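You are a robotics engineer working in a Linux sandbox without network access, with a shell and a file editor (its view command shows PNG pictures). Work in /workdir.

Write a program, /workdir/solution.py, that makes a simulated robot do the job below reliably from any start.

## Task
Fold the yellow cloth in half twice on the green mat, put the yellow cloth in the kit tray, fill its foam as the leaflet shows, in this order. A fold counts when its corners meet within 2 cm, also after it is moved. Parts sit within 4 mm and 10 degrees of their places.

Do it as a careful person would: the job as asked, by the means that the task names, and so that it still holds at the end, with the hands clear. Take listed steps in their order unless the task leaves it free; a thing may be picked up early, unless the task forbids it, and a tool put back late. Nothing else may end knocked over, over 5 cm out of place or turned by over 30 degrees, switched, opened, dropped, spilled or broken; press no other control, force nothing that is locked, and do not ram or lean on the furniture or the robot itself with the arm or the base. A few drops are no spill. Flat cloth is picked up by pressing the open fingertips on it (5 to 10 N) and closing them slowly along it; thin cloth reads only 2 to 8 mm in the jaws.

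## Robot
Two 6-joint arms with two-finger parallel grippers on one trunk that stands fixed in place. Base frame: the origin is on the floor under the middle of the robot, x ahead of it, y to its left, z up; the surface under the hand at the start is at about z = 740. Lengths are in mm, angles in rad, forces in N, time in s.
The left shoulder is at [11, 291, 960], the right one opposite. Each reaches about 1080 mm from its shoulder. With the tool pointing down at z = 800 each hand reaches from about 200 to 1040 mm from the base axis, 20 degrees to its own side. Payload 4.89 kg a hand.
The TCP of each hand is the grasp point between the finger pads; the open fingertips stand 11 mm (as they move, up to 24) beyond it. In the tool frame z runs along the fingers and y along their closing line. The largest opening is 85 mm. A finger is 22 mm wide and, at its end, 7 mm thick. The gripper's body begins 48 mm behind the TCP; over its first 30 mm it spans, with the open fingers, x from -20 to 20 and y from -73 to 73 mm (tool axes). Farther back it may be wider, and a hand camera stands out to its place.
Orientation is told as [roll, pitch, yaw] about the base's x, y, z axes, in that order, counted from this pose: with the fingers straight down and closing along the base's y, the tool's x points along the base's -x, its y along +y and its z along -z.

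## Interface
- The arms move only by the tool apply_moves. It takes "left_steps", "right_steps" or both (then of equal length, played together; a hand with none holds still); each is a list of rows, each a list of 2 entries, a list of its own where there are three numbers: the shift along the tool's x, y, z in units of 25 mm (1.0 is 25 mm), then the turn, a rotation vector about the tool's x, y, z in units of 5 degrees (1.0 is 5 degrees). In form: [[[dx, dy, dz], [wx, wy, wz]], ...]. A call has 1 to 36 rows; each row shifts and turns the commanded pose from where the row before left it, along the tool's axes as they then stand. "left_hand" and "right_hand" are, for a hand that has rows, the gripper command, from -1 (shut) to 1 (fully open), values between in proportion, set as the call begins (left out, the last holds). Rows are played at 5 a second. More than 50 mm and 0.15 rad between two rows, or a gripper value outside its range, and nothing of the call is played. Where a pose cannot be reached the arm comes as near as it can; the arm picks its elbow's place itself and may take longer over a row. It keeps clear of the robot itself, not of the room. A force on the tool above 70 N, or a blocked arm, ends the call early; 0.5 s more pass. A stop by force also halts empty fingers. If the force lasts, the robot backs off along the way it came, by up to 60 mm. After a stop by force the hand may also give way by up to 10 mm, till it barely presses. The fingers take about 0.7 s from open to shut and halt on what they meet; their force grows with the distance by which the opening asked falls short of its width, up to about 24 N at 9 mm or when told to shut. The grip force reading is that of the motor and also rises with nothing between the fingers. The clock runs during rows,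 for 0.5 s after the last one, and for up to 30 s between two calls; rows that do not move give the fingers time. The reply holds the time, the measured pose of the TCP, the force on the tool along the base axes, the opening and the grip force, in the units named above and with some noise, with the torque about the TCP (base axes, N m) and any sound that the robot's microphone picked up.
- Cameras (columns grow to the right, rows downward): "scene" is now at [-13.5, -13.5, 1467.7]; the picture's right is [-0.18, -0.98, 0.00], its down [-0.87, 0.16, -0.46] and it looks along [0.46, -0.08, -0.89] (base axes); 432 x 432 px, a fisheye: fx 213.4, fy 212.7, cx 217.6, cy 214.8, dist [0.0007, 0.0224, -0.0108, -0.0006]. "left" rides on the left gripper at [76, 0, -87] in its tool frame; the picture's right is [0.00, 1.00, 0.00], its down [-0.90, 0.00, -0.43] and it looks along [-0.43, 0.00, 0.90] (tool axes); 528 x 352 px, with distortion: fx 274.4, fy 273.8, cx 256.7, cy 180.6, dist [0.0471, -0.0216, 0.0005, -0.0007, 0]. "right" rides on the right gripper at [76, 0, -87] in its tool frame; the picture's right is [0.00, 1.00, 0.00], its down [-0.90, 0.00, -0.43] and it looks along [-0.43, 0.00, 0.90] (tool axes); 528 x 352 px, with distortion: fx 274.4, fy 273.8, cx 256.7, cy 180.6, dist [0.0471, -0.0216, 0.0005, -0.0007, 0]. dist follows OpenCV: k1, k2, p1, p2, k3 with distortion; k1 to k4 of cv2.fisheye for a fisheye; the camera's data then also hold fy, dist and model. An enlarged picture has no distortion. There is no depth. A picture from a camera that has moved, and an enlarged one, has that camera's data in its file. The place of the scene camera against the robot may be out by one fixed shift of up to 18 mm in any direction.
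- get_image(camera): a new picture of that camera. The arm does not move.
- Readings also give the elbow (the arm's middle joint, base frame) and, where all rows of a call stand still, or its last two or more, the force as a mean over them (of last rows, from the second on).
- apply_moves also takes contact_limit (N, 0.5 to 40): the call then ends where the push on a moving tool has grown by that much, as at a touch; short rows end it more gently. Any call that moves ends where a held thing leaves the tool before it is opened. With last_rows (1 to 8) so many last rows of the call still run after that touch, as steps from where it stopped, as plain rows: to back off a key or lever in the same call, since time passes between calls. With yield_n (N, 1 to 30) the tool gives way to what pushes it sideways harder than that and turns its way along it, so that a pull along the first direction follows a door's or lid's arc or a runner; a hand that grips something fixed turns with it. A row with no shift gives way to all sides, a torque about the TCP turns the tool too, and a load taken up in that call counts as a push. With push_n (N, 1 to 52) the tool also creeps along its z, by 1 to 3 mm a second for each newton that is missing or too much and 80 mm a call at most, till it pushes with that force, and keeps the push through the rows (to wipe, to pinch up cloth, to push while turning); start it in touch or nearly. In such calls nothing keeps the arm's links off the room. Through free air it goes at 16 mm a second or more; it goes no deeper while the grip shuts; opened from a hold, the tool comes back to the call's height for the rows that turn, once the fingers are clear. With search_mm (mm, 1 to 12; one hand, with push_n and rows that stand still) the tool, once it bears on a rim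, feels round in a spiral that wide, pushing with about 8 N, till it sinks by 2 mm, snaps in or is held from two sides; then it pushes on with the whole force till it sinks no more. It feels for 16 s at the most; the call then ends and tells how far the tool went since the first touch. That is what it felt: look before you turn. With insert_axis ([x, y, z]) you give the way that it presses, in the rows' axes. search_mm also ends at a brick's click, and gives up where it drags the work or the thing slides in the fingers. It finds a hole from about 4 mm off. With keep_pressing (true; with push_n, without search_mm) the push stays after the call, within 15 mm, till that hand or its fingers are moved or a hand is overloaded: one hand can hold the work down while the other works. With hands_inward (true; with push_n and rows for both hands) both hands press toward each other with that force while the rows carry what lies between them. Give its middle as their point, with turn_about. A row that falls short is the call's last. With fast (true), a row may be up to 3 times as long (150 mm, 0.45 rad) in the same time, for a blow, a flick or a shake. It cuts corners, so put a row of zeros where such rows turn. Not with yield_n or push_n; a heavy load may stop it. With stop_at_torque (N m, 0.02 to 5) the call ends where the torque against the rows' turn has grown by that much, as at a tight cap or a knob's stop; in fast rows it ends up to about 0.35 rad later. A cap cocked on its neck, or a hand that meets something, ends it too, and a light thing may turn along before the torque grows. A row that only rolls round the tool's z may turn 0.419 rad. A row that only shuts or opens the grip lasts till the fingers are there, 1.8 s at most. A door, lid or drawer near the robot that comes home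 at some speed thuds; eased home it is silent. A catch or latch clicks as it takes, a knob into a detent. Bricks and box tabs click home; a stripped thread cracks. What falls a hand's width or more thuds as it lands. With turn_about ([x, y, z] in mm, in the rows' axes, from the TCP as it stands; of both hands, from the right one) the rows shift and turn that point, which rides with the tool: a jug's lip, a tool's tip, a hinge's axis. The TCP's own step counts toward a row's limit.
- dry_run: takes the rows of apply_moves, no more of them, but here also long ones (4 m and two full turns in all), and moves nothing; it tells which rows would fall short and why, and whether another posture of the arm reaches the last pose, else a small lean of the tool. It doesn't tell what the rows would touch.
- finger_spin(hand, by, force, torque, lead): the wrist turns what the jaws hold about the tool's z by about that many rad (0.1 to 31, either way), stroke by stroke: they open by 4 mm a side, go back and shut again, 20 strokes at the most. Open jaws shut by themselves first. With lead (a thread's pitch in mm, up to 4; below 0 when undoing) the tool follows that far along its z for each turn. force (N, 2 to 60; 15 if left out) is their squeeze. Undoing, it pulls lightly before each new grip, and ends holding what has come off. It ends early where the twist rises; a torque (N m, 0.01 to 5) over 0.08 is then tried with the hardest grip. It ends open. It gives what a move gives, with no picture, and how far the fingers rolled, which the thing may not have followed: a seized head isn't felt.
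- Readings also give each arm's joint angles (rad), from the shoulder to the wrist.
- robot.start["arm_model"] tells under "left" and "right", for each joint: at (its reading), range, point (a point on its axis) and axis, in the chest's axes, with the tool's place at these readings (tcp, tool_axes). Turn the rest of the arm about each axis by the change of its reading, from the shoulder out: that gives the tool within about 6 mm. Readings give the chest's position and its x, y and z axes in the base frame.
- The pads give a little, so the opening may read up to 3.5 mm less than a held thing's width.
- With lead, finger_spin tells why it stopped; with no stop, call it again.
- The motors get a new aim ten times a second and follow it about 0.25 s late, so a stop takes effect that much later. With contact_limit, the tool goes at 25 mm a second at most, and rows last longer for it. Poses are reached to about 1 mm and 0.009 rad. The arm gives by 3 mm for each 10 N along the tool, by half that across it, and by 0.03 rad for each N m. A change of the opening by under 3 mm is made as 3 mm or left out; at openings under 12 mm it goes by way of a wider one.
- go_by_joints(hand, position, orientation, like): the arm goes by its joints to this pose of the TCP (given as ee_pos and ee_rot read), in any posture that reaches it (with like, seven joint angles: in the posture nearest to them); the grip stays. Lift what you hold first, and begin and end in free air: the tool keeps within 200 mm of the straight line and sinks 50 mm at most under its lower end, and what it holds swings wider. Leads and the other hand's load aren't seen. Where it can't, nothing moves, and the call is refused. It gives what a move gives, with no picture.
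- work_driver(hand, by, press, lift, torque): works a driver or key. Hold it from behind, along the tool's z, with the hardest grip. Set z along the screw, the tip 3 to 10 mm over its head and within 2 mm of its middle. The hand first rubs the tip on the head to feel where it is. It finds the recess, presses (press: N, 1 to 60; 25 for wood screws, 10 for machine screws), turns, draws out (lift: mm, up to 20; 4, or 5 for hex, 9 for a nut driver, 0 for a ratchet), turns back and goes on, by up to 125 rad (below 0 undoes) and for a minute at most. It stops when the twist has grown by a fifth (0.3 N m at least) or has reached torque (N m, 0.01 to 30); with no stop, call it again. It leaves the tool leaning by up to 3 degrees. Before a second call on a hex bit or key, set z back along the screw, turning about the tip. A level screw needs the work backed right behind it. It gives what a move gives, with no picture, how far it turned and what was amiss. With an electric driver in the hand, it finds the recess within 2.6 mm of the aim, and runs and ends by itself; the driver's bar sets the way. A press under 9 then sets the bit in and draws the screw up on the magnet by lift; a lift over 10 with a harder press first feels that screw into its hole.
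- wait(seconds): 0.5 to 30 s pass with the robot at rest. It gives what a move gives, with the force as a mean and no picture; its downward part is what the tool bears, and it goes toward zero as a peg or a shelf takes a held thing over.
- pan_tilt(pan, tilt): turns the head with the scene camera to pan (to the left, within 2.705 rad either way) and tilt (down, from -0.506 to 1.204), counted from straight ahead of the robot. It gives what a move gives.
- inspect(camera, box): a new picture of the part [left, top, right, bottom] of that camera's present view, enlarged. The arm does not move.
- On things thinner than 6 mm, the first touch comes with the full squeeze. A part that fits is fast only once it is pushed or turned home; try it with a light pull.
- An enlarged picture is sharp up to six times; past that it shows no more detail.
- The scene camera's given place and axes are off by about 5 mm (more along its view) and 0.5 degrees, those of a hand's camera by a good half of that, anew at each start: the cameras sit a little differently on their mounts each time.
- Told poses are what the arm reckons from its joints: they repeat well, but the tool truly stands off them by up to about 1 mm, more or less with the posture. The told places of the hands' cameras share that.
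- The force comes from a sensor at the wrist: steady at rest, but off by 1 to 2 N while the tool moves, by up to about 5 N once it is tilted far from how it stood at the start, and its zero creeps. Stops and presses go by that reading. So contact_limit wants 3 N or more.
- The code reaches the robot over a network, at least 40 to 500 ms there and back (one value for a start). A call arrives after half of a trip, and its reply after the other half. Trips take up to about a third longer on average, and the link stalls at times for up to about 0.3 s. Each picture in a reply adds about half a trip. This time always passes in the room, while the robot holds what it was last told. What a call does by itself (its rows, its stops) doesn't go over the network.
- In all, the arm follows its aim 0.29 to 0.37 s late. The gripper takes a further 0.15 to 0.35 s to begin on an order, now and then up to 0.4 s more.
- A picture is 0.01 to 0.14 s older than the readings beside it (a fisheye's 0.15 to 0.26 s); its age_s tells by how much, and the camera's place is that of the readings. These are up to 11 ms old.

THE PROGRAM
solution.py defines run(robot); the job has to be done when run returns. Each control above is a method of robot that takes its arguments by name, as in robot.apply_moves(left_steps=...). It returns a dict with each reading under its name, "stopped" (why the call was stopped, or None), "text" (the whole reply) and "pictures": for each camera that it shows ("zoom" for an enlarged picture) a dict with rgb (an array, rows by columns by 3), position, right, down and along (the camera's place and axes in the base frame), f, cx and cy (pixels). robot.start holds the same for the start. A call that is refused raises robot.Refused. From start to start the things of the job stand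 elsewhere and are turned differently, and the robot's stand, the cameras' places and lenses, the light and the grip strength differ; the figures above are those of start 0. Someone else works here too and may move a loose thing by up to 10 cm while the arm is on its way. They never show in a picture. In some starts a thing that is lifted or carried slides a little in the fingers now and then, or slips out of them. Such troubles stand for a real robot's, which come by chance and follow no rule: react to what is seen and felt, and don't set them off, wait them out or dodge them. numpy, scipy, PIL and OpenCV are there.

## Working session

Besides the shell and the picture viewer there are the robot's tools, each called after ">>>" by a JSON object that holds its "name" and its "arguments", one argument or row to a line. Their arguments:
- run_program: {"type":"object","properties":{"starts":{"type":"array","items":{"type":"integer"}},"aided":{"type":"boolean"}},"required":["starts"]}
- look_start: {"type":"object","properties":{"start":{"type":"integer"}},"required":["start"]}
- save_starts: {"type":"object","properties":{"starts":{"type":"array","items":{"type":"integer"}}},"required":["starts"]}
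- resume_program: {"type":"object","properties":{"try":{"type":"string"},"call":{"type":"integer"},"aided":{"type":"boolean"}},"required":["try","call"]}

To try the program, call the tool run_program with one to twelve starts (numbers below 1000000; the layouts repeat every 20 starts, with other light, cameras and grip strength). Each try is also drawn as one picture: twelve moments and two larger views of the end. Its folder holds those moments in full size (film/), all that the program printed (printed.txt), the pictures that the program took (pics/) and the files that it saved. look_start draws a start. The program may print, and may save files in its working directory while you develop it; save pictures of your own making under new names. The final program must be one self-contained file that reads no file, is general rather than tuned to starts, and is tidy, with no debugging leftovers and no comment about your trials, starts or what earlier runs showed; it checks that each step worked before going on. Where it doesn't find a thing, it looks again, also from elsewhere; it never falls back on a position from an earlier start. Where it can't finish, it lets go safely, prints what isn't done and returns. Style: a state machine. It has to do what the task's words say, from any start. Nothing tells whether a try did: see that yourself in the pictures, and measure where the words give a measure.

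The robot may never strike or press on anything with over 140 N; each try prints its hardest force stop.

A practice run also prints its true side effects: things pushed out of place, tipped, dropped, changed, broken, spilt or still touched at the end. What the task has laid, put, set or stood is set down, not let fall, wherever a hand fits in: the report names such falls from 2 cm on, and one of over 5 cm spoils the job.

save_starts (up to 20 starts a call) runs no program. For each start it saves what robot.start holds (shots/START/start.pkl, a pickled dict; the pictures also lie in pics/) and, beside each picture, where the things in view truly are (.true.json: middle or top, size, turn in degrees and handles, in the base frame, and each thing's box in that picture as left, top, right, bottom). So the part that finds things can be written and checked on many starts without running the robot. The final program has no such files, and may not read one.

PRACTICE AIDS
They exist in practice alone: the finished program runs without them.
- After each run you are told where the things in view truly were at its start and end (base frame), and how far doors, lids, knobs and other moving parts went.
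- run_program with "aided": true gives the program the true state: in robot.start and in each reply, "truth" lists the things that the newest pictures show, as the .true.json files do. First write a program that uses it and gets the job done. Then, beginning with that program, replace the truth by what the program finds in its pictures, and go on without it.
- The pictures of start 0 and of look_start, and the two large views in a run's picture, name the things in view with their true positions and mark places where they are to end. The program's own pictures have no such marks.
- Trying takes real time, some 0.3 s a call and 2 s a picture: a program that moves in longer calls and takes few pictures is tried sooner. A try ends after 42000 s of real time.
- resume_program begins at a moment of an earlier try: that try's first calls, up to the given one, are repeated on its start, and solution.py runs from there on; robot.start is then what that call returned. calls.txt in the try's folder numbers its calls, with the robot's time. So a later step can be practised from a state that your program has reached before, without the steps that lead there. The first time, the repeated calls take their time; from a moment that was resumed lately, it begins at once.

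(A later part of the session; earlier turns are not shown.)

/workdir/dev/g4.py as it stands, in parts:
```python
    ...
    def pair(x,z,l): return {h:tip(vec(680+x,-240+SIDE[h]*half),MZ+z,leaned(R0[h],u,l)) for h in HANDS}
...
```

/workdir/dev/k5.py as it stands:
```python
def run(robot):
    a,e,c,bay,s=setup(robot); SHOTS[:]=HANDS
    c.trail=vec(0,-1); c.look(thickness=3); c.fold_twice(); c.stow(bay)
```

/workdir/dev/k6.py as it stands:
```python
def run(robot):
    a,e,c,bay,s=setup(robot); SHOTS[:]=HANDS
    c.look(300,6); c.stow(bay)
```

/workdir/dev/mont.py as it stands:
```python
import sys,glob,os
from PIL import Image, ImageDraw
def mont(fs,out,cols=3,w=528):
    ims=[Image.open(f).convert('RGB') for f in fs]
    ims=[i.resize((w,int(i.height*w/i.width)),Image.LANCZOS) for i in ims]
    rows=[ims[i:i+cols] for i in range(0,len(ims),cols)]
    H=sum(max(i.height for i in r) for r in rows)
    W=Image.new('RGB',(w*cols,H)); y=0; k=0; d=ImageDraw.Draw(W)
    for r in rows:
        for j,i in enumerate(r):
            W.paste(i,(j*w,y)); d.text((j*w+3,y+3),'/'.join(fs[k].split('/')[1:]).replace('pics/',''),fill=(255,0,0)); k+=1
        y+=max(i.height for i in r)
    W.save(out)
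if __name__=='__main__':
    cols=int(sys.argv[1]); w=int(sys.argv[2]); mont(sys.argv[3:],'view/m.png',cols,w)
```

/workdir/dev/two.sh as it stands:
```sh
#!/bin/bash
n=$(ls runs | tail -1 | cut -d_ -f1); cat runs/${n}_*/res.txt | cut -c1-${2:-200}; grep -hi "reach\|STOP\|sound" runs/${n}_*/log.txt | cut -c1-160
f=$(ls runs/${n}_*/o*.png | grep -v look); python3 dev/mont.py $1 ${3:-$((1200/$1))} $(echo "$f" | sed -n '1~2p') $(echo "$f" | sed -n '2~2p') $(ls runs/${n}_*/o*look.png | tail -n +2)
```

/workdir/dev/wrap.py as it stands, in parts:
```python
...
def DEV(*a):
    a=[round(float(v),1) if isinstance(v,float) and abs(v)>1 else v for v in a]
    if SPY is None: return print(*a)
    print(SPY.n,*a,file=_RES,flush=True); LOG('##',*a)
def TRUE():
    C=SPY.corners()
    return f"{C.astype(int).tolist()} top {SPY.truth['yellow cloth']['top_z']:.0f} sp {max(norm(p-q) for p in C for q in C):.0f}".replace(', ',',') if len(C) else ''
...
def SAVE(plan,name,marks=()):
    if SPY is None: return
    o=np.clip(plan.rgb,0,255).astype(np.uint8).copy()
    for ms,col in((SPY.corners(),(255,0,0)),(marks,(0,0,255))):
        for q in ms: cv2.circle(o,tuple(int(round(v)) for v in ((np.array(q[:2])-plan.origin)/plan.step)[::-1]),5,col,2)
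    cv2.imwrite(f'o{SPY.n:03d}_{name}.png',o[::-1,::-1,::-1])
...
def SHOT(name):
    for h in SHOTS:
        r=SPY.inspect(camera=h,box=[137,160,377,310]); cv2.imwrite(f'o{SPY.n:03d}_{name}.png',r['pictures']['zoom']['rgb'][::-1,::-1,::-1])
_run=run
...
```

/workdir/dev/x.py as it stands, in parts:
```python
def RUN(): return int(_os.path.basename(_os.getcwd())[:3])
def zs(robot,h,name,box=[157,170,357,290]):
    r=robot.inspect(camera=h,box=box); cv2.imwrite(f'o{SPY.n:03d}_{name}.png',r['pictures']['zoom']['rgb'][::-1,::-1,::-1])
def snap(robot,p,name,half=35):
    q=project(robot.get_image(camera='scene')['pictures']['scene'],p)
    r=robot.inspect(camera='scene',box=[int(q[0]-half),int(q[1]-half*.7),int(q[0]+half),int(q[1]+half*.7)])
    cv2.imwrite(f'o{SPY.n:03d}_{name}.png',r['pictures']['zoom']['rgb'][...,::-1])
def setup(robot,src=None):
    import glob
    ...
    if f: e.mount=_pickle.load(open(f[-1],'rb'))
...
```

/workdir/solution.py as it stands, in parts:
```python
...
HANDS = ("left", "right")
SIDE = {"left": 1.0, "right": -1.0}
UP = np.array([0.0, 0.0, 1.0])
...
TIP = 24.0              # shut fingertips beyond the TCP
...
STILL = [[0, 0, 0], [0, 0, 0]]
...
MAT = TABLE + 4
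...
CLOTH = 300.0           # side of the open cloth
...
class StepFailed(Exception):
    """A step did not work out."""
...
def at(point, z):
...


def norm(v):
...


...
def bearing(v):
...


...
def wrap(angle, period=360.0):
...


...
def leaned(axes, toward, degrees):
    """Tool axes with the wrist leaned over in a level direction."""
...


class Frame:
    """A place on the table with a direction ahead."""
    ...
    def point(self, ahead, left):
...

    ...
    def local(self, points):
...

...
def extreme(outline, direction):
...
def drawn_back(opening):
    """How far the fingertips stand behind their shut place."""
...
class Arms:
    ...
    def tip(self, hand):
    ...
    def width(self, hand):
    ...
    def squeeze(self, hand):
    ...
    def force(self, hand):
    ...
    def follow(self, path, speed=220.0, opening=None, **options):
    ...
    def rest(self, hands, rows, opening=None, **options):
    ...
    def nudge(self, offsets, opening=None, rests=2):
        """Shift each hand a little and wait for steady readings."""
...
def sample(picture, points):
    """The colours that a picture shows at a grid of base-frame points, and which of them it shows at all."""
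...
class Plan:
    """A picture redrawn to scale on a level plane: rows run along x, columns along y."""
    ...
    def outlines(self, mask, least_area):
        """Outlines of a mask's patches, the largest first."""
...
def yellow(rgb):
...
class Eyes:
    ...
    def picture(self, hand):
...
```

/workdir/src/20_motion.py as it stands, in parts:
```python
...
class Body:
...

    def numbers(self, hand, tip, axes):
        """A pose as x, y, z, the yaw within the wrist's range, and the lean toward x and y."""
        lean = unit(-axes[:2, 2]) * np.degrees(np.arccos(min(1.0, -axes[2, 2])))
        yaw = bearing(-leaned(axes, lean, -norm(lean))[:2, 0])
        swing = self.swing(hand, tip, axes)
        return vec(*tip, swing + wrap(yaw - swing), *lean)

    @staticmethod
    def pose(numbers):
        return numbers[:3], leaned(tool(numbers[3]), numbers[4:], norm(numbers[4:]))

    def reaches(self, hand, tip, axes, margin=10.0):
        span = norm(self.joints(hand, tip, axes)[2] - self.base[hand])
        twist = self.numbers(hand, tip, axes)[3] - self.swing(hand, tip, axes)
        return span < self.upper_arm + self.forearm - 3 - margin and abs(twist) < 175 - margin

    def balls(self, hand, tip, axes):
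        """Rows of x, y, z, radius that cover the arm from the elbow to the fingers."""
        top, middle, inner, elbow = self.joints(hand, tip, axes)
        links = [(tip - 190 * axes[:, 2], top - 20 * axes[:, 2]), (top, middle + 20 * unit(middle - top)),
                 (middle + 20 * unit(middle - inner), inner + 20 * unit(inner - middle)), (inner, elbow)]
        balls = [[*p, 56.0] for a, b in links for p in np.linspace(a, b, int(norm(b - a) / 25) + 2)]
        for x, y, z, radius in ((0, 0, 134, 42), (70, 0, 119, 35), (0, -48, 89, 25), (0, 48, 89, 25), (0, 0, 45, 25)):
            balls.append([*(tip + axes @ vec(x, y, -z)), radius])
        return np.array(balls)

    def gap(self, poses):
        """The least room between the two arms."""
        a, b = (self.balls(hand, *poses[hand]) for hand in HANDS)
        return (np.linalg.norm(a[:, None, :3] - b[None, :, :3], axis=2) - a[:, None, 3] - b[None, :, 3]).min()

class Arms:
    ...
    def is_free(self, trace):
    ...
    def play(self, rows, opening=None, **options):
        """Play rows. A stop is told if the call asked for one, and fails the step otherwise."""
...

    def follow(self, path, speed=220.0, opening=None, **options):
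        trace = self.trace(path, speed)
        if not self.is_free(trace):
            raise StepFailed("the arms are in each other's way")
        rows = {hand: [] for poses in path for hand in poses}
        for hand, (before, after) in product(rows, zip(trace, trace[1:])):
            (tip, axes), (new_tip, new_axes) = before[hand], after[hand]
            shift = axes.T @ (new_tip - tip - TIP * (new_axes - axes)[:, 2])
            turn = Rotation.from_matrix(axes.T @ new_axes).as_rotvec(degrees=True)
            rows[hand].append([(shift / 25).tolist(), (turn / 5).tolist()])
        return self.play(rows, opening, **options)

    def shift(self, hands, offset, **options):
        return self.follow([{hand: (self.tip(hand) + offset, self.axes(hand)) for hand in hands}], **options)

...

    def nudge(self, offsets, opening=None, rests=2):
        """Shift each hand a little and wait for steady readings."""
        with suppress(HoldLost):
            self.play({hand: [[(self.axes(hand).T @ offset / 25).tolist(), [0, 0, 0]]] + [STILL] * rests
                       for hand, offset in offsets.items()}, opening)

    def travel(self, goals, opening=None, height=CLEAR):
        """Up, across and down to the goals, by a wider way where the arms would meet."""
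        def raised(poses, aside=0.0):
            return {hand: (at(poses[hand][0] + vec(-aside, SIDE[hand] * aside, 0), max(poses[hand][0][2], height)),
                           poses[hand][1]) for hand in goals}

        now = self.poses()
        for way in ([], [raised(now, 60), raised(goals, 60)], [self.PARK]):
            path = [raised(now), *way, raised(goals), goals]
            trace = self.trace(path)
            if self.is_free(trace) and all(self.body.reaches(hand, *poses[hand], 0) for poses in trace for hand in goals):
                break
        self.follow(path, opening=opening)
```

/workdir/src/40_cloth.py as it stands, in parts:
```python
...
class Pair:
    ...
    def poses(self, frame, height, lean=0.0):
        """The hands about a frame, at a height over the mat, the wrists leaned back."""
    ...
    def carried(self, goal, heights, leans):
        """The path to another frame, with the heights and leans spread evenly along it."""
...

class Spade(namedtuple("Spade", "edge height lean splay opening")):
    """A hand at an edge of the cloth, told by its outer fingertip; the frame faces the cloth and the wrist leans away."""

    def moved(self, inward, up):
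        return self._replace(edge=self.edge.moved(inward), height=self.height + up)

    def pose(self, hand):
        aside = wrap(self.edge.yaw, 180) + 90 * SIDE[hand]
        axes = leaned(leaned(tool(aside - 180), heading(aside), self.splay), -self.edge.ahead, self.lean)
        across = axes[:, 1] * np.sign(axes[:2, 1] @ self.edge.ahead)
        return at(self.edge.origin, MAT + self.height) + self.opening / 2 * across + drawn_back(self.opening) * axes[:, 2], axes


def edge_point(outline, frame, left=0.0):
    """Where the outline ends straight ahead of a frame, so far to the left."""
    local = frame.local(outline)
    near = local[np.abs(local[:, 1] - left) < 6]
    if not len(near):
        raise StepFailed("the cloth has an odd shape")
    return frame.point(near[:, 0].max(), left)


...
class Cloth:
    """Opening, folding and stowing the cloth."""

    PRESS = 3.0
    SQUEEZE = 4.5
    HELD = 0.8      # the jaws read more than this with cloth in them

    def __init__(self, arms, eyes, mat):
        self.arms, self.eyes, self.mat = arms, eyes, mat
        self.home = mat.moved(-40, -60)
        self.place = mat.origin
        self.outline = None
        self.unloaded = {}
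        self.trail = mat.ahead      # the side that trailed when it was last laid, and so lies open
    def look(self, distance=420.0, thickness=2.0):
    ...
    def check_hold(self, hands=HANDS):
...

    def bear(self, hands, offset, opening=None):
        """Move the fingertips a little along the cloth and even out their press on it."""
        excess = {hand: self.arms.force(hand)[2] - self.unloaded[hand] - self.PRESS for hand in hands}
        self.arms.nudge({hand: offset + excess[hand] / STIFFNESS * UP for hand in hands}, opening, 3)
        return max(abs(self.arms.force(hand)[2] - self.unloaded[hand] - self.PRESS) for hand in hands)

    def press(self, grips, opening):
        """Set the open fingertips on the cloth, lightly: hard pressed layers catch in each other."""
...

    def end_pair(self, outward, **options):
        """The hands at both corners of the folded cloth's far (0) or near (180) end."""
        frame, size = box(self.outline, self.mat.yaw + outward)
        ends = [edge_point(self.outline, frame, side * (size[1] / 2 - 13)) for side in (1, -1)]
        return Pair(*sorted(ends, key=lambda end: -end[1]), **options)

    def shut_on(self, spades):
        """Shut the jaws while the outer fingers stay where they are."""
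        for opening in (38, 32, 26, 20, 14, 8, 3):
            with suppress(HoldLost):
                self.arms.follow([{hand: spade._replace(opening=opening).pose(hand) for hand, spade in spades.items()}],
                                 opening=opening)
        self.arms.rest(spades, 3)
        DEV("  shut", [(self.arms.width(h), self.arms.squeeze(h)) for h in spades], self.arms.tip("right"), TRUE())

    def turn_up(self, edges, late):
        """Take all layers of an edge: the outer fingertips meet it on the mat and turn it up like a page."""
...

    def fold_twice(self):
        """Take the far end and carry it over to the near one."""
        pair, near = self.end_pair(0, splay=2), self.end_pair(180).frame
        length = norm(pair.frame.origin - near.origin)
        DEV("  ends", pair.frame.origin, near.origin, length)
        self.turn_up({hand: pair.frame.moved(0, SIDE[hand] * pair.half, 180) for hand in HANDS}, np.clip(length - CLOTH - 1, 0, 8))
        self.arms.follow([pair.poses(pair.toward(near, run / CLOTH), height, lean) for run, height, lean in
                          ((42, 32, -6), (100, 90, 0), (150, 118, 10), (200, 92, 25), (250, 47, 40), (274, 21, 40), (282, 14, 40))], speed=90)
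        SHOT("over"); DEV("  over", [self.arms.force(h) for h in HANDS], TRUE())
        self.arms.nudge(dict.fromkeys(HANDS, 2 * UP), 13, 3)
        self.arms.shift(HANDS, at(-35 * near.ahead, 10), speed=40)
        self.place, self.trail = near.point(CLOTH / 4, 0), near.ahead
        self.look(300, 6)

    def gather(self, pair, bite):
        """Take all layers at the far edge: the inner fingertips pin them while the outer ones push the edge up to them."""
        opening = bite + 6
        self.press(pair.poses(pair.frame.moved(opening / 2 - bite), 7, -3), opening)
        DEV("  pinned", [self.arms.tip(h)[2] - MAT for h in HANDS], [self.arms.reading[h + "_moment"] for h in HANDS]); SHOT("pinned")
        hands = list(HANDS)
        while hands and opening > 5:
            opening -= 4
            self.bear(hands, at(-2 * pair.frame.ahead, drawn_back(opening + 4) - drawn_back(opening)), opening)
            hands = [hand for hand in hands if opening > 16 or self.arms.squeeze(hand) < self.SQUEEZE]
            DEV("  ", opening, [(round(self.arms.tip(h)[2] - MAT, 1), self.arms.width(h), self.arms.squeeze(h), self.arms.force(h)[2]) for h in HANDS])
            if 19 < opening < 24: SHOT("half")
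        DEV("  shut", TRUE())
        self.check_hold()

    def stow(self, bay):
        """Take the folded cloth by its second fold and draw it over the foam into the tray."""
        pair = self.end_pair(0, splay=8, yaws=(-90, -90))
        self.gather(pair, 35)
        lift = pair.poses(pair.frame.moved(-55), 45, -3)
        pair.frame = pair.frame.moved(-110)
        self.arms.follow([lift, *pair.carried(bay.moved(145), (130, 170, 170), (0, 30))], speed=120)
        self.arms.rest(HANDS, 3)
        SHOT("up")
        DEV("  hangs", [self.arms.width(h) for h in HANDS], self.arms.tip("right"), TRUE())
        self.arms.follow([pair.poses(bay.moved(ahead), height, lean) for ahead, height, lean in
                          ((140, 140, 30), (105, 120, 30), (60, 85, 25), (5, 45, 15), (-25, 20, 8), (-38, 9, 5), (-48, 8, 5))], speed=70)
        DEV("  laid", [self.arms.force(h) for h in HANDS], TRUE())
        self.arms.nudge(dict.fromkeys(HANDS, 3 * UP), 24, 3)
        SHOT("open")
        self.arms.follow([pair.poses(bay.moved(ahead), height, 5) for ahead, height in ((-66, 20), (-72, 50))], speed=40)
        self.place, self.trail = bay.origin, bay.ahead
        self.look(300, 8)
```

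>>> {"name": "resume_program", "arguments": {
  "try": "060_start3",
  "call": 168,
  "aided": true
}}

```text
start 3: the program crashed; ended at 410 s after 32 calls; force stops 0; side effects: microfibre is still touched; picture: runs/064_start3/film.png
truly, at the start (base frame, mm): yellow cloth middle [759.0, 264.0, 759.0], its own corners [[721.0, 332.0, 761.0], [681.0, 264.0, 745.0], [849.0, 171.0, 746.0], [891.0, 317.0, 745.0]], 32% lying open; green mat top [725.0, 180.0, 744.0], turned 90.0 degrees; kit tray top [630.0, -190.0, 744.0], turned -90.0 degrees; blue spray bottle middle [647.0, -431.0, 789.0], turned -131.0 degrees; red primer bottle middle [664.0, -379.0, 774.0], turned -6.0 degrees; green wax tube middle [808.0, -374.0, 780.0], turned 58.0 degrees; pocket squeegee middle [559.0, -345.0, 789.0], turned -90.0 degrees; felt block middle [470.0, -422.0, 770.0], turned -134.0 degrees; kit tray middle [680.0, -190.0, 755.0], turned -90.0 degrees
truly, at the end (base frame, mm): yellow cloth middle [595.0, 84.0, 806.0], its own corners [[581.0, 25.0, 745.0], [574.0, 29.0, 745.0], [578.0, 28.0, 746.0], [583.0, 26.0, 747.0]], 11% lying open; green mat top [725.0, 180.0, 744.0], turned 90.0 degrees; kit tray top [630.0, -190.0, 744.0], turned -90.0 degrees; blue spray bottle middle [647.0, -431.0, 789.0], turned -131.0 degrees; red primer bottle middle [664.0, -379.0, 774.0], turned -6.0 degrees; green wax tube middle [808.0, -374.0, 780.0], turned 58.0 degrees; pocket squeegee middle [559.0, -345.0, 789.0], turned -90.0 degrees; felt block middle [470.0, -422.0, 770.0], turned -134.0 degrees; kit tray middle [680.0, -190.0, 755.0], turned -90.0 degrees
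Traceback (most recent call last):
  File "solution.py", line 849, in run
    _run(SPY)
    ~~~~^^^^^
  File "solution.py", line 791, in run
    c.look(300,6); c.stow(bay)
                   ~~~~~~^^^^^
  File "solution.py", line 762, in stow
    self.arms.follow([lift, *pair.carried(bay.moved(145), (130, 170, 170), (0, 30))], speed=120)
    ~~~~~~~~~~~~~~~~^^^^^^^^^^^^^^^^^^^^^^^^^^^^^^^^^^^^^^^^^^^^^^^^^^^^^^^^^^^^^^^^^^^^^^^^^^^^
  File "solution.py", line 271, in follow
    return self.play(rows, opening, **options)
           ~~~~~~~~~^^^^^^^^^^^^^^^^^^^^^^^^^^
  File "solution.py", line 255, in play
    raise HoldLost(self.reading["stopped"])
<run_path>.HoldLost: stopped in row 8 (right hand): the held thing left the tool; the commanded pose is now the measured one
```

```bash
cd /workdir && sed -i 's|\$((1600/\$1))|${3:-$((1200/$1))}|' dev/two.sh && dev/two.sh 4
```

```text
5 look 22887 [155. 153.] -0.42440032958984375 [[558,6,745],[554,12,745],[550,10,751],[553,7,751]] top 763 sp 11
18   pinned [1.0795965414414468, 2.375856844114992] [[0.02, -0.01, 0.0], [-0.12, 0.08, 0.08]]
21    37 [(1.4, 37.7, 1.7, 3.9), (3.1, 36.7, 0.5, 4.1)]
22    33 [(1.9, 32.9, 0.4, 4.1), (3.3, 32.9, 0.1, 4.8)]
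23    29 [(2.0, 28.8, 0.0, 3.4), (4.0, 28.1, 0.1, 3.3)]
24    25 [(2.3, 23.3, 1.4, 3.9), (3.9, 24.0, 0.2, 4.5)]
25    21 [(2.6, 19.9, 0.2, 4.0), (4.4, 19.9, 0.3, 3.2)]
28    17 [(2.8, 16.1, 3.3, 3.5), (4.9, 16.8, 2.2, 3.4)]
29    13 [(3.0, 13.7, 7.0, 3.8), (5.0, 12.0, 1.6, 4.0)]
30    9 [(3.0, 13.7, 6.5, 3.8), (5.3, 8.9, 3.6, 2.3)]
31    5 [(3.0, 13.7, 6.4, 3.7), (5.0, 6.0, 4.9, 4.5)]
31   shut [[557,6,745],[552,13,745],[549,12,750],[554,7,750]] top 767 sp 11
     STOP stopped in row 8 (right hand): the held thing left the tool; the commanded pose is now the measured one
```

View /workdir/view/m.png

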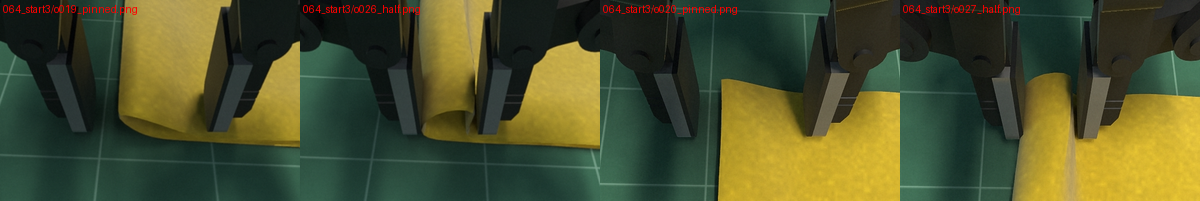

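```bash
cd /workdir && python3 - <<'EOF'
s=open('src/40_cloth.py').read()
i=s.index("        hands = list(HANDS)\n        while hands and opening > 5"); j=s.index('        DEV("  shut", TRUE())')
s=s[:i]+'''        for opening in range(opening - 4, 6, -4):
            self.bear(HANDS, at(-2 * pair.frame.ahead, drawn_back(opening + 4) - drawn_back(opening)), opening)
        self.arms.nudge(dict.fromkeys(HANDS, UP), 0, 5)
        SHOT("shut"); DEV("  ", [(self.arms.width(h), self.arms.squeeze(h)) for h in HANDS])
'''+s[j:]
s=s.replace("opening / 2 - bite), 7, -3)","opening / 2 - bite), 6, -2)")
s=s.replace("def end_pair(self, outward, **options):","def end_pair(self, outward, inset=13.0, **options):").replace("(size[1] / 2 - 13)","(size[1] / 2 - inset)")
s=s.replace("self.end_pair(0, splay=8, yaws","self.end_pair(0, 16, splay=9, yaws")
open('src/40_cloth.py','w').write(s)
s=open('dev/wrap.py').read()
s=s.replace("    _run(SPY)","    try: _run(SPY)\n    except StepFailed as e: DEV('FAILED',e)")
open('dev/wrap.py','w').write(s)
EOF
cat src/*.py dev/x.py dev/k6.py dev/wrap.py > solution.py; grep -A2 "press>bear" runs/064_start3/log.txt | grep -v "^--" | cut -c1-110 | head -36
```

```text
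(no output)
```

>>> {"name": "resume_program", "arguments": {
  "try": "060_start3",
  "call": 168,
  "aided": true
}}

```text
start 3: the program ran to its end; ended at 426 s after 38 calls; force stops 0; side effects: none; picture: runs/065_start3/film.png
truly, at the start (base frame, mm): yellow cloth middle [759.0, 264.0, 759.0], its own corners [[721.0, 332.0, 761.0], [681.0, 264.0, 745.0], [849.0, 171.0, 746.0], [891.0, 317.0, 745.0]], 32% lying open; green mat top [725.0, 180.0, 744.0], turned 90.0 degrees; kit tray top [630.0, -190.0, 744.0], turned -90.0 degrees; blue spray bottle middle [647.0, -431.0, 789.0], turned -131.0 degrees; red primer bottle middle [664.0, -379.0, 774.0], turned -6.0 degrees; green wax tube middle [808.0, -374.0, 780.0], turned 58.0 degrees; pocket squeegee middle [559.0, -345.0, 789.0], turned -90.0 degrees; felt block middle [470.0, -422.0, 770.0], turned -134.0 degrees; kit tray middle [680.0, -190.0, 755.0], turned -90.0 degrees
truly, at the end (base frame, mm): yellow cloth middle [639.0, -191.0, 748.0], its own corners [[719.0, -257.0, 753.0], [716.0, -256.0, 751.0], [710.0, -253.0, 745.0], [691.0, -264.0, 747.0]], 27% lying open; green mat top [725.0, 180.0, 744.0], turned 90.0 degrees; kit tray top [630.0, -190.0, 744.0], turned -90.0 degrees; blue spray bottle middle [647.0, -431.0, 789.0], turned -131.0 degrees; red primer bottle middle [664.0, -379.0, 774.0], turned -6.0 degrees; green wax tube middle [808.0, -374.0, 780.0], turned 58.0 degrees; pocket squeegee middle [559.0, -345.0, 789.0], turned -90.0 degrees; felt block middle [470.0, -422.0, 770.0], turned -134.0 degrees; kit tray middle [680.0, -190.0, 755.0], turned -90.0 degrees; cleaning kit leaflet middle [984.0, -285.0, 873.0], turned -90.0 degrees
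```

```bash
cd /workdir && dev/two.sh 4
```

```text
5 look 22887 [155. 153.] -0.42440032958984375 [[558,6,745],[554,12,745],[550,10,751],[553,7,751]] top 763 sp 11
13   pinned [1.6022455483463318, 3.1341449474940646] [[0.06, 0.14, -0.03], [-0.07, 0.05, 0.05]]
26    [(5.3, 29.8), (4.1, 28.5)]
26   shut [[557,6,745],[552,13,745],[549,11,750],[555,7,751]] top 766 sp 11
30   hangs [4.1, 4.1] [ 775.  -250.1  914.2] [[790,-260,780],[790,-253,780],[764,-253,779],[764,-261,795]] top 927 sp 31
31   laid [array([ 1.8, -0.4,  1.2]), array([2.5, 2. , 9.7])] [[719,-258,753],[716,-257,751],[710,-253,745],[691,-265,746]] top 771 sp 30
38 look 23128 [160. 154.] 1.2 [[719,-257,753],[716,-256,751],[710,-253,745],[691,-264,747]] top 764 sp 29
```

View /workdir/view/m.png

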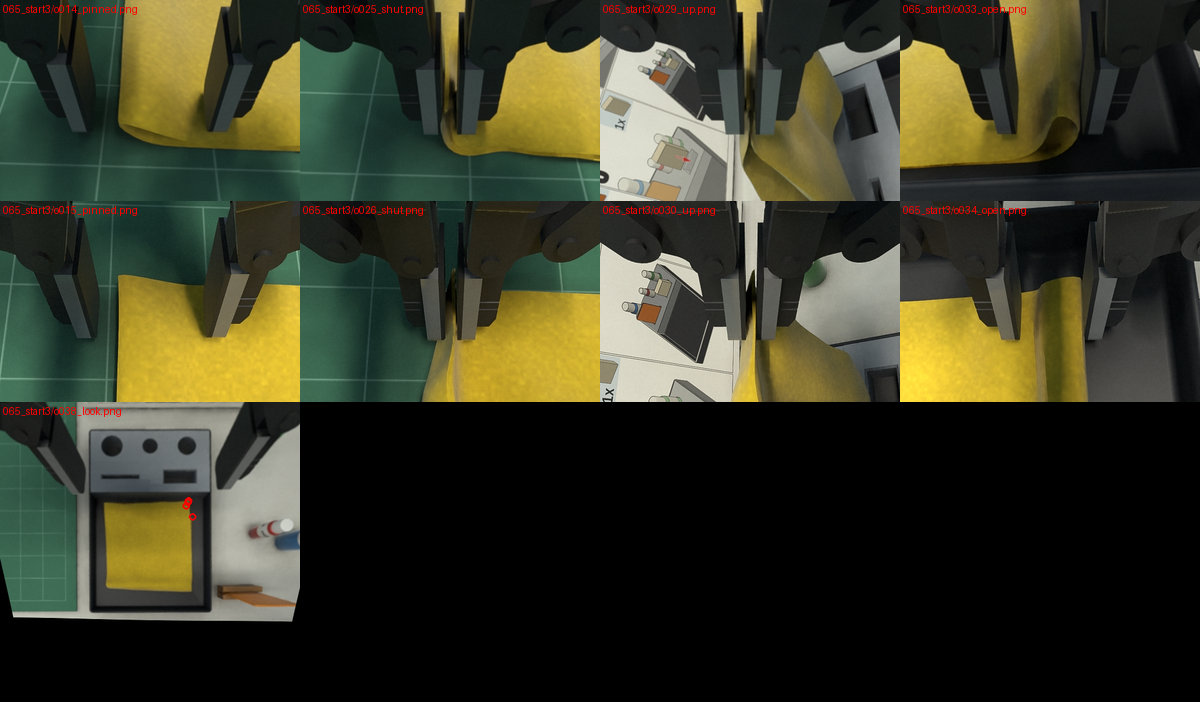

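```bash
cd /workdir
python3 - <<'EOF'
s=open('src/40_cloth.py').read()
i=s.index("    def fold_twice(self):")
s=s[:i]+'''    def corner_below(self, hand, end):
        """The corner on a hand's side of the cloth's far end, seen while the hand carries the near end."""
        plan = Plan(self.eyes.picture(hand), end.point(0, SIDE[hand] * CLOTH / 4), 45, MAT + 3, 0.5)
        SAVE(plan, "corner")
        for outline in plan.outlines(yellow(plan.rgb), 400):
            return extreme(outline, SIDE[hand] * end.left + end.ahead)
        raise StepFailed("the cloth has moved during the fold")

    def left_behind(self, hand, edge):
        """How much cloth still lies where a hand has just lifted the edge away."""
        spots = [[at(edge.point(ahead, left), MAT + 2) for ahead in range(-6, 20)] for left in range(-30, 30)]
        return yellow(sample(self.eyes.picture(hand), spots)[0]).sum()

    def fold_twice(self):
        """Take the near end, draw the cloth straight and carry that end over to the far one."""
        pair, far = self.end_pair(180, splay=2), self.end_pair(0).frame
        length = norm(pair.frame.origin - far.origin)
        DEV("  ends", pair.frame.origin, far.origin, length)
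        edges = {hand: pair.frame.moved(0, SIDE[hand] * pair.half) for hand in HANDS}
        self.turn_up(edges, np.clip(length - CLOTH - 1, 0, 8))
        self.arms.follow([pair.poses(pair.frame.moved(32), 26)], speed=60)
        DEV("  behind", [self.left_behind(hand, edges[hand]) for hand in HANDS], TRUE())
        start = Frame(pair.frame.point(-np.clip(far.origin[0] - self.FARTHEST, 30, 150), 0), self.mat.yaw)
        self.arms.follow([pair.poses(pair.frame, 16, 15), pair.poses(start.moved(15), 12, 15)], speed=90)
        self.arms.follow([pair.poses(start.moved(run), height, lean) for run, height, lean in
                          ((42, 32, 6), (100, 90, 0), (150, 118, -10), (200, 92, -20))], speed=90)
        self.arms.rest(HANDS, 1)
        fold, hems = (self.corner_below(hand, start.moved(CLOTH)) for hand in HANDS)
        goal = Frame(hems, bearing(fold - hems) - 90).moved(0, pair.half + 13)
        DEV("  goal", goal.yaw, start.local(hems), start.local(fold), TRUE())
        self.arms.follow([pair.poses(goal.moved(ahead), height, -30) for ahead, height in ((-50, 47), (-25, 21), (-16, 13))], speed=90)
        SHOT("over"); DEV("  over", [self.arms.force(h) for h in HANDS], TRUE())
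        self.arms.nudge(dict.fromkeys(HANDS, 2 * UP), 16, 3)
        self.arms.follow([pair.poses(goal.moved(14), 24, -22)], speed=40)
        self.place, self.trail = goal.point(-CLOTH / 4, 0), goal.ahead
        self.look(300, 6)

    def gather(self, pair, bite):
        """Take all layers at the near edge: the inner fingertips pin them while the outer ones push the edge up to them."""
        opening = bite + 6
        self.press(pair.poses(pair.frame.moved(bite - opening / 2), 6, 2), opening)
        DEV("  pinned", [self.arms.tip(h)[2] - MAT for h in HANDS], [self.arms.reading[h + "_moment"] for h in HANDS])
        for opening in range(opening - 4, 6, -4):
            self.bear(HANDS, at(2 * pair.frame.ahead, drawn_back(opening + 4) - drawn_back(opening)), opening)
        self.arms.nudge(dict.fromkeys(HANDS, UP), 0, 5)
        SHOT("shut"); DEV("  shut", [(self.arms.width(h), self.arms.squeeze(h)) for h in HANDS], TRUE())
        self.check_hold()

    def stow(self, bay):
        """Take the folded cloth by its second fold and draw it over the foam into the tray."""
        pair = self.end_pair(180, 16, splay=9, yaws=(-90, -90))
        self.gather(pair, 35)
        lift = pair.poses(pair.frame.moved(55), 45, 3)
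        pair.frame = pair.frame.moved(110)
        self.arms.follow([lift, *pair.carried(bay.moved(145), (130, 170, 170), (5, 30))], speed=120)
        self.arms.rest(HANDS, 3)
        DEV("  hangs", [self.arms.width(h) for h in HANDS], self.arms.tip("right"), TRUE())
        self.arms.follow([pair.poses(bay.moved(ahead), height, lean) for ahead, height, lean in
                          ((140, 140, 30), (105, 120, 30), (60, 85, 25), (5, 45, 15), (-25, 20, 8), (-40, 10, 5), (-54, 9, 5))], speed=70)
        DEV("  laid", [self.arms.force(h) for h in HANDS], TRUE())
        self.arms.nudge(dict.fromkeys(HANDS, 3 * UP), 24, 3)
        self.arms.follow([pair.poses(bay.moved(ahead), height, 5) for ahead, height in ((-66, 20), (-72, 50))], speed=40)
        self.place, self.trail = bay.origin, bay.ahead
        self.look(300, 8)
'''
s=s.replace("    HELD = 0.8 ","    FARTHEST = 750.0    # up to here both hands can lean forward\n    HELD = 0.8 ")
open('src/40_cloth.py','w').write(s)
EOF
cat src/*.py dev/x.py dev/k5.py dev/wrap.py > solution.py
```

```text
(no output)
```

>>> {"name": "resume_program", "arguments": {
  "try": "053_start3",
  "call": 135,
  "aided": true
}}

```text
start 3: the program ran to its end; ended at 342 s after 24 calls; force stops 0; side effects: microfibre is still touched; picture: runs/066_start3/film.png
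truly, at the start (base frame, mm): yellow cloth middle [759.0, 264.0, 759.0], its own corners [[721.0, 332.0, 761.0], [681.0, 264.0, 745.0], [849.0, 171.0, 746.0], [891.0, 317.0, 745.0]], 32% lying open; green mat top [725.0, 180.0, 744.0], turned 90.0 degrees; kit tray top [630.0, -190.0, 744.0], turned -90.0 degrees; blue spray bottle middle [647.0, -431.0, 789.0], turned -131.0 degrees; red primer bottle middle [664.0, -379.0, 774.0], turned -6.0 degrees; green wax tube middle [808.0, -374.0, 780.0], turned 58.0 degrees; pocket squeegee middle [559.0, -345.0, 789.0], turned -90.0 degrees; felt block middle [470.0, -422.0, 770.0], turned -134.0 degrees; kit tray middle [680.0, -190.0, 755.0], turned -90.0 degrees
truly, at the end (base frame, mm): yellow cloth middle [698.0, 77.0, 747.0], its own corners [[555.0, 11.0, 747.0], [570.0, 18.0, 764.0], [841.0, 16.0, 748.0], [852.0, 12.0, 751.0]], 49% lying open; green mat top [725.0, 180.0, 744.0], turned 90.0 degrees; kit tray top [630.0, -190.0, 744.0], turned -90.0 degrees; green wax tube middle [808.0, -374.0, 780.0], turned 58.0 degrees; kit tray middle [680.0, -190.0, 755.0], turned -90.0 degrees
```

```bash
cd /workdir && dev/two.sh 4
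```

```text
5 look 44766 [304. 152.] 0.0 [[557,6,745],[558,11,747],[849,9,749],[856,5,750]] top 757 sp 299
5   ends [554.  78.] [855.  78.] 301.0
24 FAILED stopped in row 3 (left hand): the held thing left the tool; the commanded pose is now the measured one
     STOP stopped in row 3 (left hand): the held thing left the tool; the commanded pose is now the measured one
## FAILED stopped in row 3 (left hand): the held thing left the tool; the commanded pose is now the measured one
```

View /workdir/view/m.png

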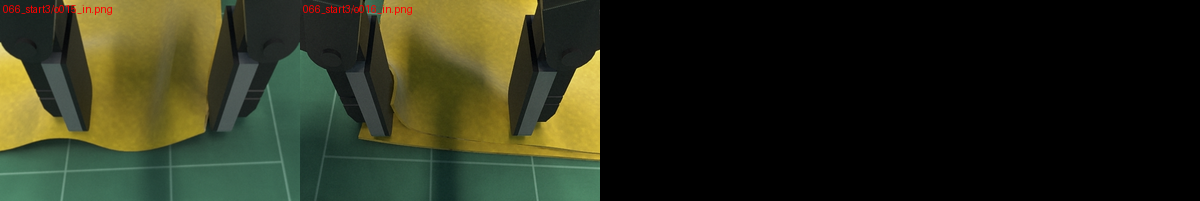

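```bash
cd /workdir
cp src/40_cloth.py dev/cloth_v4.txt
python3 - <<'EOF'
s=open('src/40_cloth.py').read()
i=s.index("class Spade"); j=s.index("def edge_point("); s=s[:i]+s[j:]
i=s.index("    def shut_on("); j=s.index("    def corner_below("); s=s[:i]+s[j:]
i=s.index("    def fold_twice(self):"); j=s.index("    def stow(")
s=s[:i]+'''    def gather(self, pair):
        """Take all layers at the near edge: the inner fingertips pin them while the outer ones push the edge up to them."""
        opening = self.BITE + 5
        self.press(pair.poses(pair.frame.moved(self.BITE - opening / 2), 6, 2), opening)
        DEV("  pinned", [round(self.arms.tip(h)[2] - MAT, 1) for h in HANDS], [self.arms.reading[h + "_moment"] for h in HANDS])
        for opening in range(opening - 4, 6, -4):
            self.bear(HANDS, at(2 * pair.frame.ahead, drawn_back(opening + 4) - drawn_back(opening)), opening)
            if 19 < opening < 24: SHOT("half")
        self.arms.nudge(dict.fromkeys(HANDS, UP), 0, 5)
        DEV("  shut", [(self.arms.width(h), self.arms.squeeze(h)) for h in HANDS], TRUE())
        self.check_hold()

    def fold_twice(self):
        """Take the near end, draw the cloth straight and carry that end over to the far one."""
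        pair, far = self.end_pair(180, splay=3), self.end_pair(0).frame
        DEV("  ends", pair.frame.origin, far.origin)
        self.gather(pair)
        self.arms.follow([pair.poses(pair.frame.moved(45), 28)], speed=60)
        DEV("  behind", [self.left_behind(h, pair.frame.moved(0, SIDE[h] * pair.half)) for h in HANDS], TRUE()); SHOT("up")
        start = Frame(pair.frame.point(-np.clip(far.origin[0] - self.FARTHEST, 30, 150), 0), self.mat.yaw)
        self.arms.follow([pair.poses(pair.frame.moved(15), 16, 15), pair.poses(start.moved(self.BITE), 12, 15)], speed=90)
        self.arms.follow([pair.poses(start.moved(run), height, lean) for run, height, lean in
                          ((57, 32, 6), (110, 85, 0), (150, 104, -10), (195, 80, -20))], speed=90)
        self.arms.rest(HANDS, 1)
        fold, hems = (self.corner_below(hand, start.moved(CLOTH)) for hand in HANDS)
        goal = Frame(hems, bearing(fold - hems) - 90).moved(-self.BITE, pair.half + self.INSET)
        DEV("  goal", goal.yaw, start.local(hems), start.local(fold), TRUE())
        self.arms.follow([pair.poses(goal.moved(ahead), height, -20) for ahead, height in ((-34, 47), (-9, 21), (0, 13))], speed=90)
        DEV("  over", [self.arms.force(h) for h in HANDS], TRUE())
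        self.arms.nudge(dict.fromkeys(HANDS, 2 * UP), 24, 3)
        SHOT("open")
        self.arms.follow([pair.poses(goal.moved(ahead), height, -15) for ahead, height in ((18, 20), (50, 24))], speed=40)
        self.place, self.trail = goal.point(self.BITE - CLOTH / 4, 0), goal.ahead
        self.look(300, 6)

'''+s[j:]
s=s.replace("self.gather(pair, 35)","self.gather(pair)").replace("end_pair(180, 16, splay","end_pair(180, splay").replace("outward, inset=13.0,","outward,").replace("(size[1] / 2 - inset)","(size[1] / 2 - self.INSET)")
s=s.replace("    FARTHEST =","    BITE = 38           # of an edge is gathered into the jaws\n    INSET = 16.0        # of such a grip from the side\n    FARTHEST =")
open('src/40_cloth.py','w').write(s)
EOF
sed -i 's/grep -v look)/grep -v "look\\|corner")/' dev/two.sh
cat src/*.py dev/x.py dev/k5.py dev/wrap.py > solution.py
```

```text
(no output)
```

>>> {"name": "resume_program", "arguments": {
  "try": "053_start3",
  "call": 135,
  "aided": true
}}

```text
start 3: the program ran to its end; ended at 369 s after 43 calls; force stops 0; side effects: none; picture: runs/067_start3/film.png
truly, at the start (base frame, mm): yellow cloth middle [759.0, 264.0, 759.0], its own corners [[721.0, 332.0, 761.0], [681.0, 264.0, 745.0], [849.0, 171.0, 746.0], [891.0, 317.0, 745.0]], 32% lying open; green mat top [725.0, 180.0, 744.0], turned 90.0 degrees; kit tray top [630.0, -190.0, 744.0], turned -90.0 degrees; blue spray bottle middle [647.0, -431.0, 789.0], turned -131.0 degrees; red primer bottle middle [664.0, -379.0, 774.0], turned -6.0 degrees; green wax tube middle [808.0, -374.0, 780.0], turned 58.0 degrees; pocket squeegee middle [559.0, -345.0, 789.0], turned -90.0 degrees; felt block middle [470.0, -422.0, 770.0], turned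 -134.0 degrees; kit tray middle [680.0, -190.0, 755.0], turned -90.0 degrees
truly, at the end (base frame, mm): yellow cloth middle [687.0, 85.0, 749.0], its own corners [[751.0, 25.0, 762.0], [737.0, 26.0, 759.0], [755.0, 18.0, 748.0], [765.0, 17.0, 748.0]], 26% lying open; green mat top [725.0, 180.0, 744.0], turned 90.0 degrees; felt block middle [470.0, -422.0, 770.0], turned -134.0 degrees; kit tray middle [680.0, -190.0, 755.0], turned -90.0 degrees; cleaning kit leaflet middle [984.0, -285.0, 873.0], turned -90.0 degrees
```

```bash
cd /workdir && dev/two.sh 3 200 300
```

```text
5 look 44758 [304. 152.] 0.0 [[557,6,745],[558,11,747],[849,9,749],[856,5,750]] top 757 sp 299
5   ends [553.5  78. ] [855.  78.]
15   pinned [-0.6, -0.1] [[0.06, 0.13, -0.01], [-0.01, -0.1, 0.04]]
27   shut [(6.0, 4.6), (2.4, 32.9)] [[561,9,745],[587,14,747],[849,9,749],[856,5,750]] top 763 sp 295
30   behind [0, 392] [[560,16,748],[598,13,771],[849,9,749],[856,5,750]] top 787 sp 296
37   goal 1.6 [315.  -62.5] [311.   78.5] [[589,72,758],[643,14,824],[753,18,749],[765,17,750]] top 839 sp 185
38   over [array([-0.6, -1.5,  1.4]), array([0. , 0.6, 0.3])] [[658,49,763],[725,26,757],[755,18,749],[765,17,750]] top 773 sp 112
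43 FAILED a pose is out of reach
     right hand out of reach, approached as far as the arm can: row 4 (row 4: joint 3 at its end (1 is at the shoulder); short by 11.0 mm and 0.0 rad)
## FAILED a pose is out of reach
```

View /workdir/view/m.png

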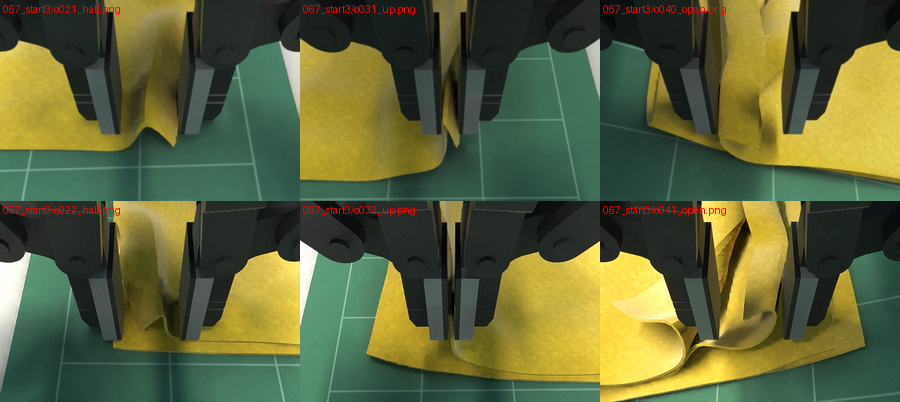

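```bash
cd /workdir
python3 - <<'EOF'
s=open('src/20_motion.py').read()
i=s.index("    def follow(self"); j=s.index("    def shift(")
s=s[:i]+'''    @staticmethod
    def row(before, after):
        (tip, axes), (new_tip, new_axes) = before, after
        shift = axes.T @ (new_tip - tip - TIP * (new_axes - axes)[:, 2])
        turn = Rotation.from_matrix(axes.T @ new_axes).as_rotvec(degrees=True)
        return [(shift / 25).tolist(), (turn / 5).tolist()]

    def follow(self, path, speed=220.0, opening=None, **options):
        trace = self.trace(path, speed)
        if not self.is_free(trace):
            raise StepFailed("the arms are in each other's way")
        rows = {hand: [self.row(before[hand], after[hand]) for before, after in zip(trace, trace[1:])]
                for hand in HANDS if any(hand in poses for poses in path)}
        return self.play(rows, opening, **options)

'''+s[j:]
i=s.index("    def nudge(self"); j=s.index("    def travel(")
s=s[:i]+'''    def nudge(self, offsets, opening=None, rests=2, turn=np.eye(3)):
        """Shift and turn each hand a little and wait for steady readings."""
        with suppress(HoldLost):
            self.play({hand: [self.row((tip, axes), (tip + offsets[hand], turn @ axes))] + [STILL] * rests
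                       for hand, (tip, axes) in self.poses().items() if hand in offsets}, opening)

'''+s[j:]
open('src/20_motion.py','w').write(s)
s=open('src/40_cloth.py').read()
s=s.replace("def bear(self, hands, offset, opening=None):","def bear(self, hands, offset, opening=None, turn=np.eye(3)):").replace("for hand in hands}, opening, 3)","for hand in hands}, opening, 3, turn)")
i=s.index("    def gather(self"); j=s.index("    def stow(")
s=s[:i]+'''    def gather(self, pair, thickness):
        """Take all layers at the near edge: the inner fingertips pin them while the outer ones push along the mat."""
        openings = np.arange(self.BITE + 5, 6, -4.0)
        leans = np.minimum(np.degrees(thickness / openings), 12)
        self.press(pair.poses(pair.frame.moved(self.BITE - openings[0] / 2), thickness / 2 + 3, leans[0]), openings[0])
        DEV("  pinned", [round(self.arms.tip(h)[2] - MAT, 1) for h in HANDS])
        for opening, lean in zip(openings[1:], np.diff(leans)):
            self.bear(HANDS, at(2 * pair.frame.ahead, drawn_back(opening + 4) - drawn_back(opening)), opening,
                      leaned(np.eye(3), -pair.frame.ahead, lean))
            if 19 < opening < 24: SHOT("half")
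        self.arms.nudge(dict.fromkeys(HANDS, UP), 0, 7)
        DEV("  shut", [(self.arms.width(h), self.arms.squeeze(h)) for h in HANDS], TRUE())
        self.check_hold()

    def fold_twice(self):
        """Take the near end, draw the cloth straight and carry that end over to the far one."""
        pair, far = self.end_pair(180, splay=(4, 0)), self.end_pair(0).frame
        DEV("  ends", pair.frame.origin, far.origin)
        self.gather(pair, 3.4)
        self.arms.follow([pair.poses(pair.frame.moved(45), 28)], speed=60)
        DEV("  behind", [self.left_behind(h, pair.frame.moved(0, SIDE[h] * pair.half)) for h in HANDS], TRUE()); SHOT("up")
        start = Frame(pair.frame.point(-np.clip(far.origin[0] - self.FARTHEST, 20, 150), 0), self.mat.yaw)
        self.arms.follow([pair.poses(pair.frame.moved(25), 16, 12), pair.poses(start.moved(self.BITE), 12, 12)], speed=90)
        self.arms.follow([pair.poses(start.moved(run), height, 5) for run, height in
                          ((57, 32), (110, 85), (150, 104), (195, 80))], speed=90)
        self.arms.rest(HANDS, 1)
        fold, hems = (self.corner_below(hand, start.moved(CLOTH)) for hand in HANDS)
        goal = Frame(hems, bearing(fold - hems) - 90).moved(-self.BITE, pair.half + self.INSET)
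        DEV("  goal", goal.yaw, start.local(hems), start.local(fold), TRUE())
        self.arms.follow([pair.poses(goal.moved(ahead), height, 5) for ahead, height in ((-34, 47), (-9, 21), (-2, 8))], speed=90)
        DEV("  over", [self.arms.force(h) for h in HANDS], TRUE())
        self.arms.nudge(dict.fromkeys(HANDS, 0 * UP), 20, 4)
        SHOT("open")
        self.arms.follow([pair.poses(goal.moved(ahead), height, 5) for ahead, height in ((13, 8), (22, 16))], speed=30)
        SHOT("turn"); DEV("  turn", TRUE())
        self.arms.follow([pair.poses(goal.moved(ahead), height, 5) for ahead, height in ((32, 19), (52, 18))], speed=30)
        self.place, self.trail = goal.point(self.BITE - CLOTH / 4, 0), goal.ahead
        self.look(300, 6)

'''+s[j:]
s=s.replace("self.gather(pair)","self.gather(pair, 5.0)").replace("FARTHEST = 750.0    # up to here both hands can lean forward","FARTHEST = 830.0    # up to here both hands reach side by side")
open('src/40_cloth.py','w').write(s)
EOF
cat src/*.py dev/x.py dev/k5.py dev/wrap.py > solution.py
```

```text
(no output)
```

>>> {"name": "resume_program", "arguments": {
  "try": "053_start3",
  "call": 135,
  "aided": true
}}

```text
start 3: the program ran to its end; ended at 433 s after 75 calls; force stops 0; side effects: none; picture: runs/068_start3/film.png
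truly, at the start (base frame, mm): yellow cloth middle [759.0, 264.0, 759.0], its own corners [[721.0, 332.0, 761.0], [681.0, 264.0, 745.0], [849.0, 171.0, 746.0], [891.0, 317.0, 745.0]], 32% lying open; green mat top [725.0, 180.0, 744.0], turned 90.0 degrees; kit tray top [630.0, -190.0, 744.0], turned -90.0 degrees; blue spray bottle middle [647.0, -431.0, 789.0], turned -131.0 degrees; red primer bottle middle [664.0, -379.0, 774.0], turned -6.0 degrees; green wax tube middle [808.0, -374.0, 780.0], turned 58.0 degrees; pocket squeegee middle [559.0, -345.0, 789.0], turned -90.0 degrees; felt block middle [470.0, -422.0, 770.0], turned -134.0 degrees; kit tray middle [680.0, -190.0, 755.0], turned -90.0 degrees
truly, at the end (base frame, mm): yellow cloth middle [627.0, -192.0, 749.0], its own corners [[673.0, -265.0, 764.0], [675.0, -261.0, 763.0], [710.0, -245.0, 752.0], [710.0, -252.0, 753.0]], 27% lying open; green mat top [725.0, 180.0, 744.0], turned 90.0 degrees; kit tray top [630.0, -190.0, 744.0], turned -90.0 degrees; blue spray bottle middle [647.0, -431.0, 789.0], turned -131.0 degrees; red primer bottle middle [664.0, -379.0, 774.0], turned -6.0 degrees; green wax tube middle [808.0, -374.0, 780.0], turned 58.0 degrees; pocket squeegee middle [559.0, -345.0, 789.0], turned -90.0 degrees; felt block middle [470.0, -422.0, 770.0], turned -134.0 degrees; kit tray middle [680.0, -190.0, 755.0], turned -90.0 degrees; cleaning kit leaflet middle [984.0, -285.0, 873.0], turned -90.0 degrees
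```

```bash
cd /workdir && dev/two.sh 5 200 280
```

```text
5 look 44758 [304. 152.] 0.0 [[557,6,745],[558,11,747],[849,9,749],[856,5,750]] top 757 sp 299
5   ends [553.5  78. ] [855.  78.]
16   pinned [0.7, -0.0]
28   shut [(3.6, 37.6), (6.7, 7.1)] [[585,8,745],[584,14,749],[848,9,749],[854,4,750]] top 764 sp 270
31   behind [0, 0] [[595,7,772],[595,14,776],[848,9,749],[854,4,750]] top 790 sp 260
38   goal 0.3819662047290251 [307. -74.] [306.  76.] [[721,8,823],[721,14,827],[830,11,749],[836,6,750]] top 841 sp 139
39   over [array([-0.4,  0.7,  6.4]), array([0.4, 0.2, 1.4])] [[793,10,752],[793,16,756],[829,10,750],[836,6,751]] top 771 sp 44
45   turn [[814,10,765],[816,15,763],[829,10,749],[836,5,749]] top 765 sp 28
49 look 22220 [150. 157.] 0.0 [[820,10,765],[821,15,763],[829,10,748],[836,5,749]] top 765 sp 23
55   pinned [2.6, 2.6]
67   shut [(5.3, 8.0), (7.2, 9.9)] [[816,5,762],[818,13,763],[832,10,749],[837,6,749]] top 772 sp 25
69   hangs [4.3, 6.0] [ 776.3 -252.2  911.5] [[799,-262,810],[803,-253,807],[786,-237,773],[786,-238,771]] top 928 sp 48
70   laid [array([0.8, 0.5, 0.8]), array([1.3, 1.1, 4.4])] [[673,-265,764],[674,-261,763],[710,-246,752],[710,-252,753]] top 773 sp 43
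75 look 22842 [159. 162.] 1.3 [[673,-265,764],[675,-261,763],[710,-245,752],[710,-252,753]] top 764 sp 44
```

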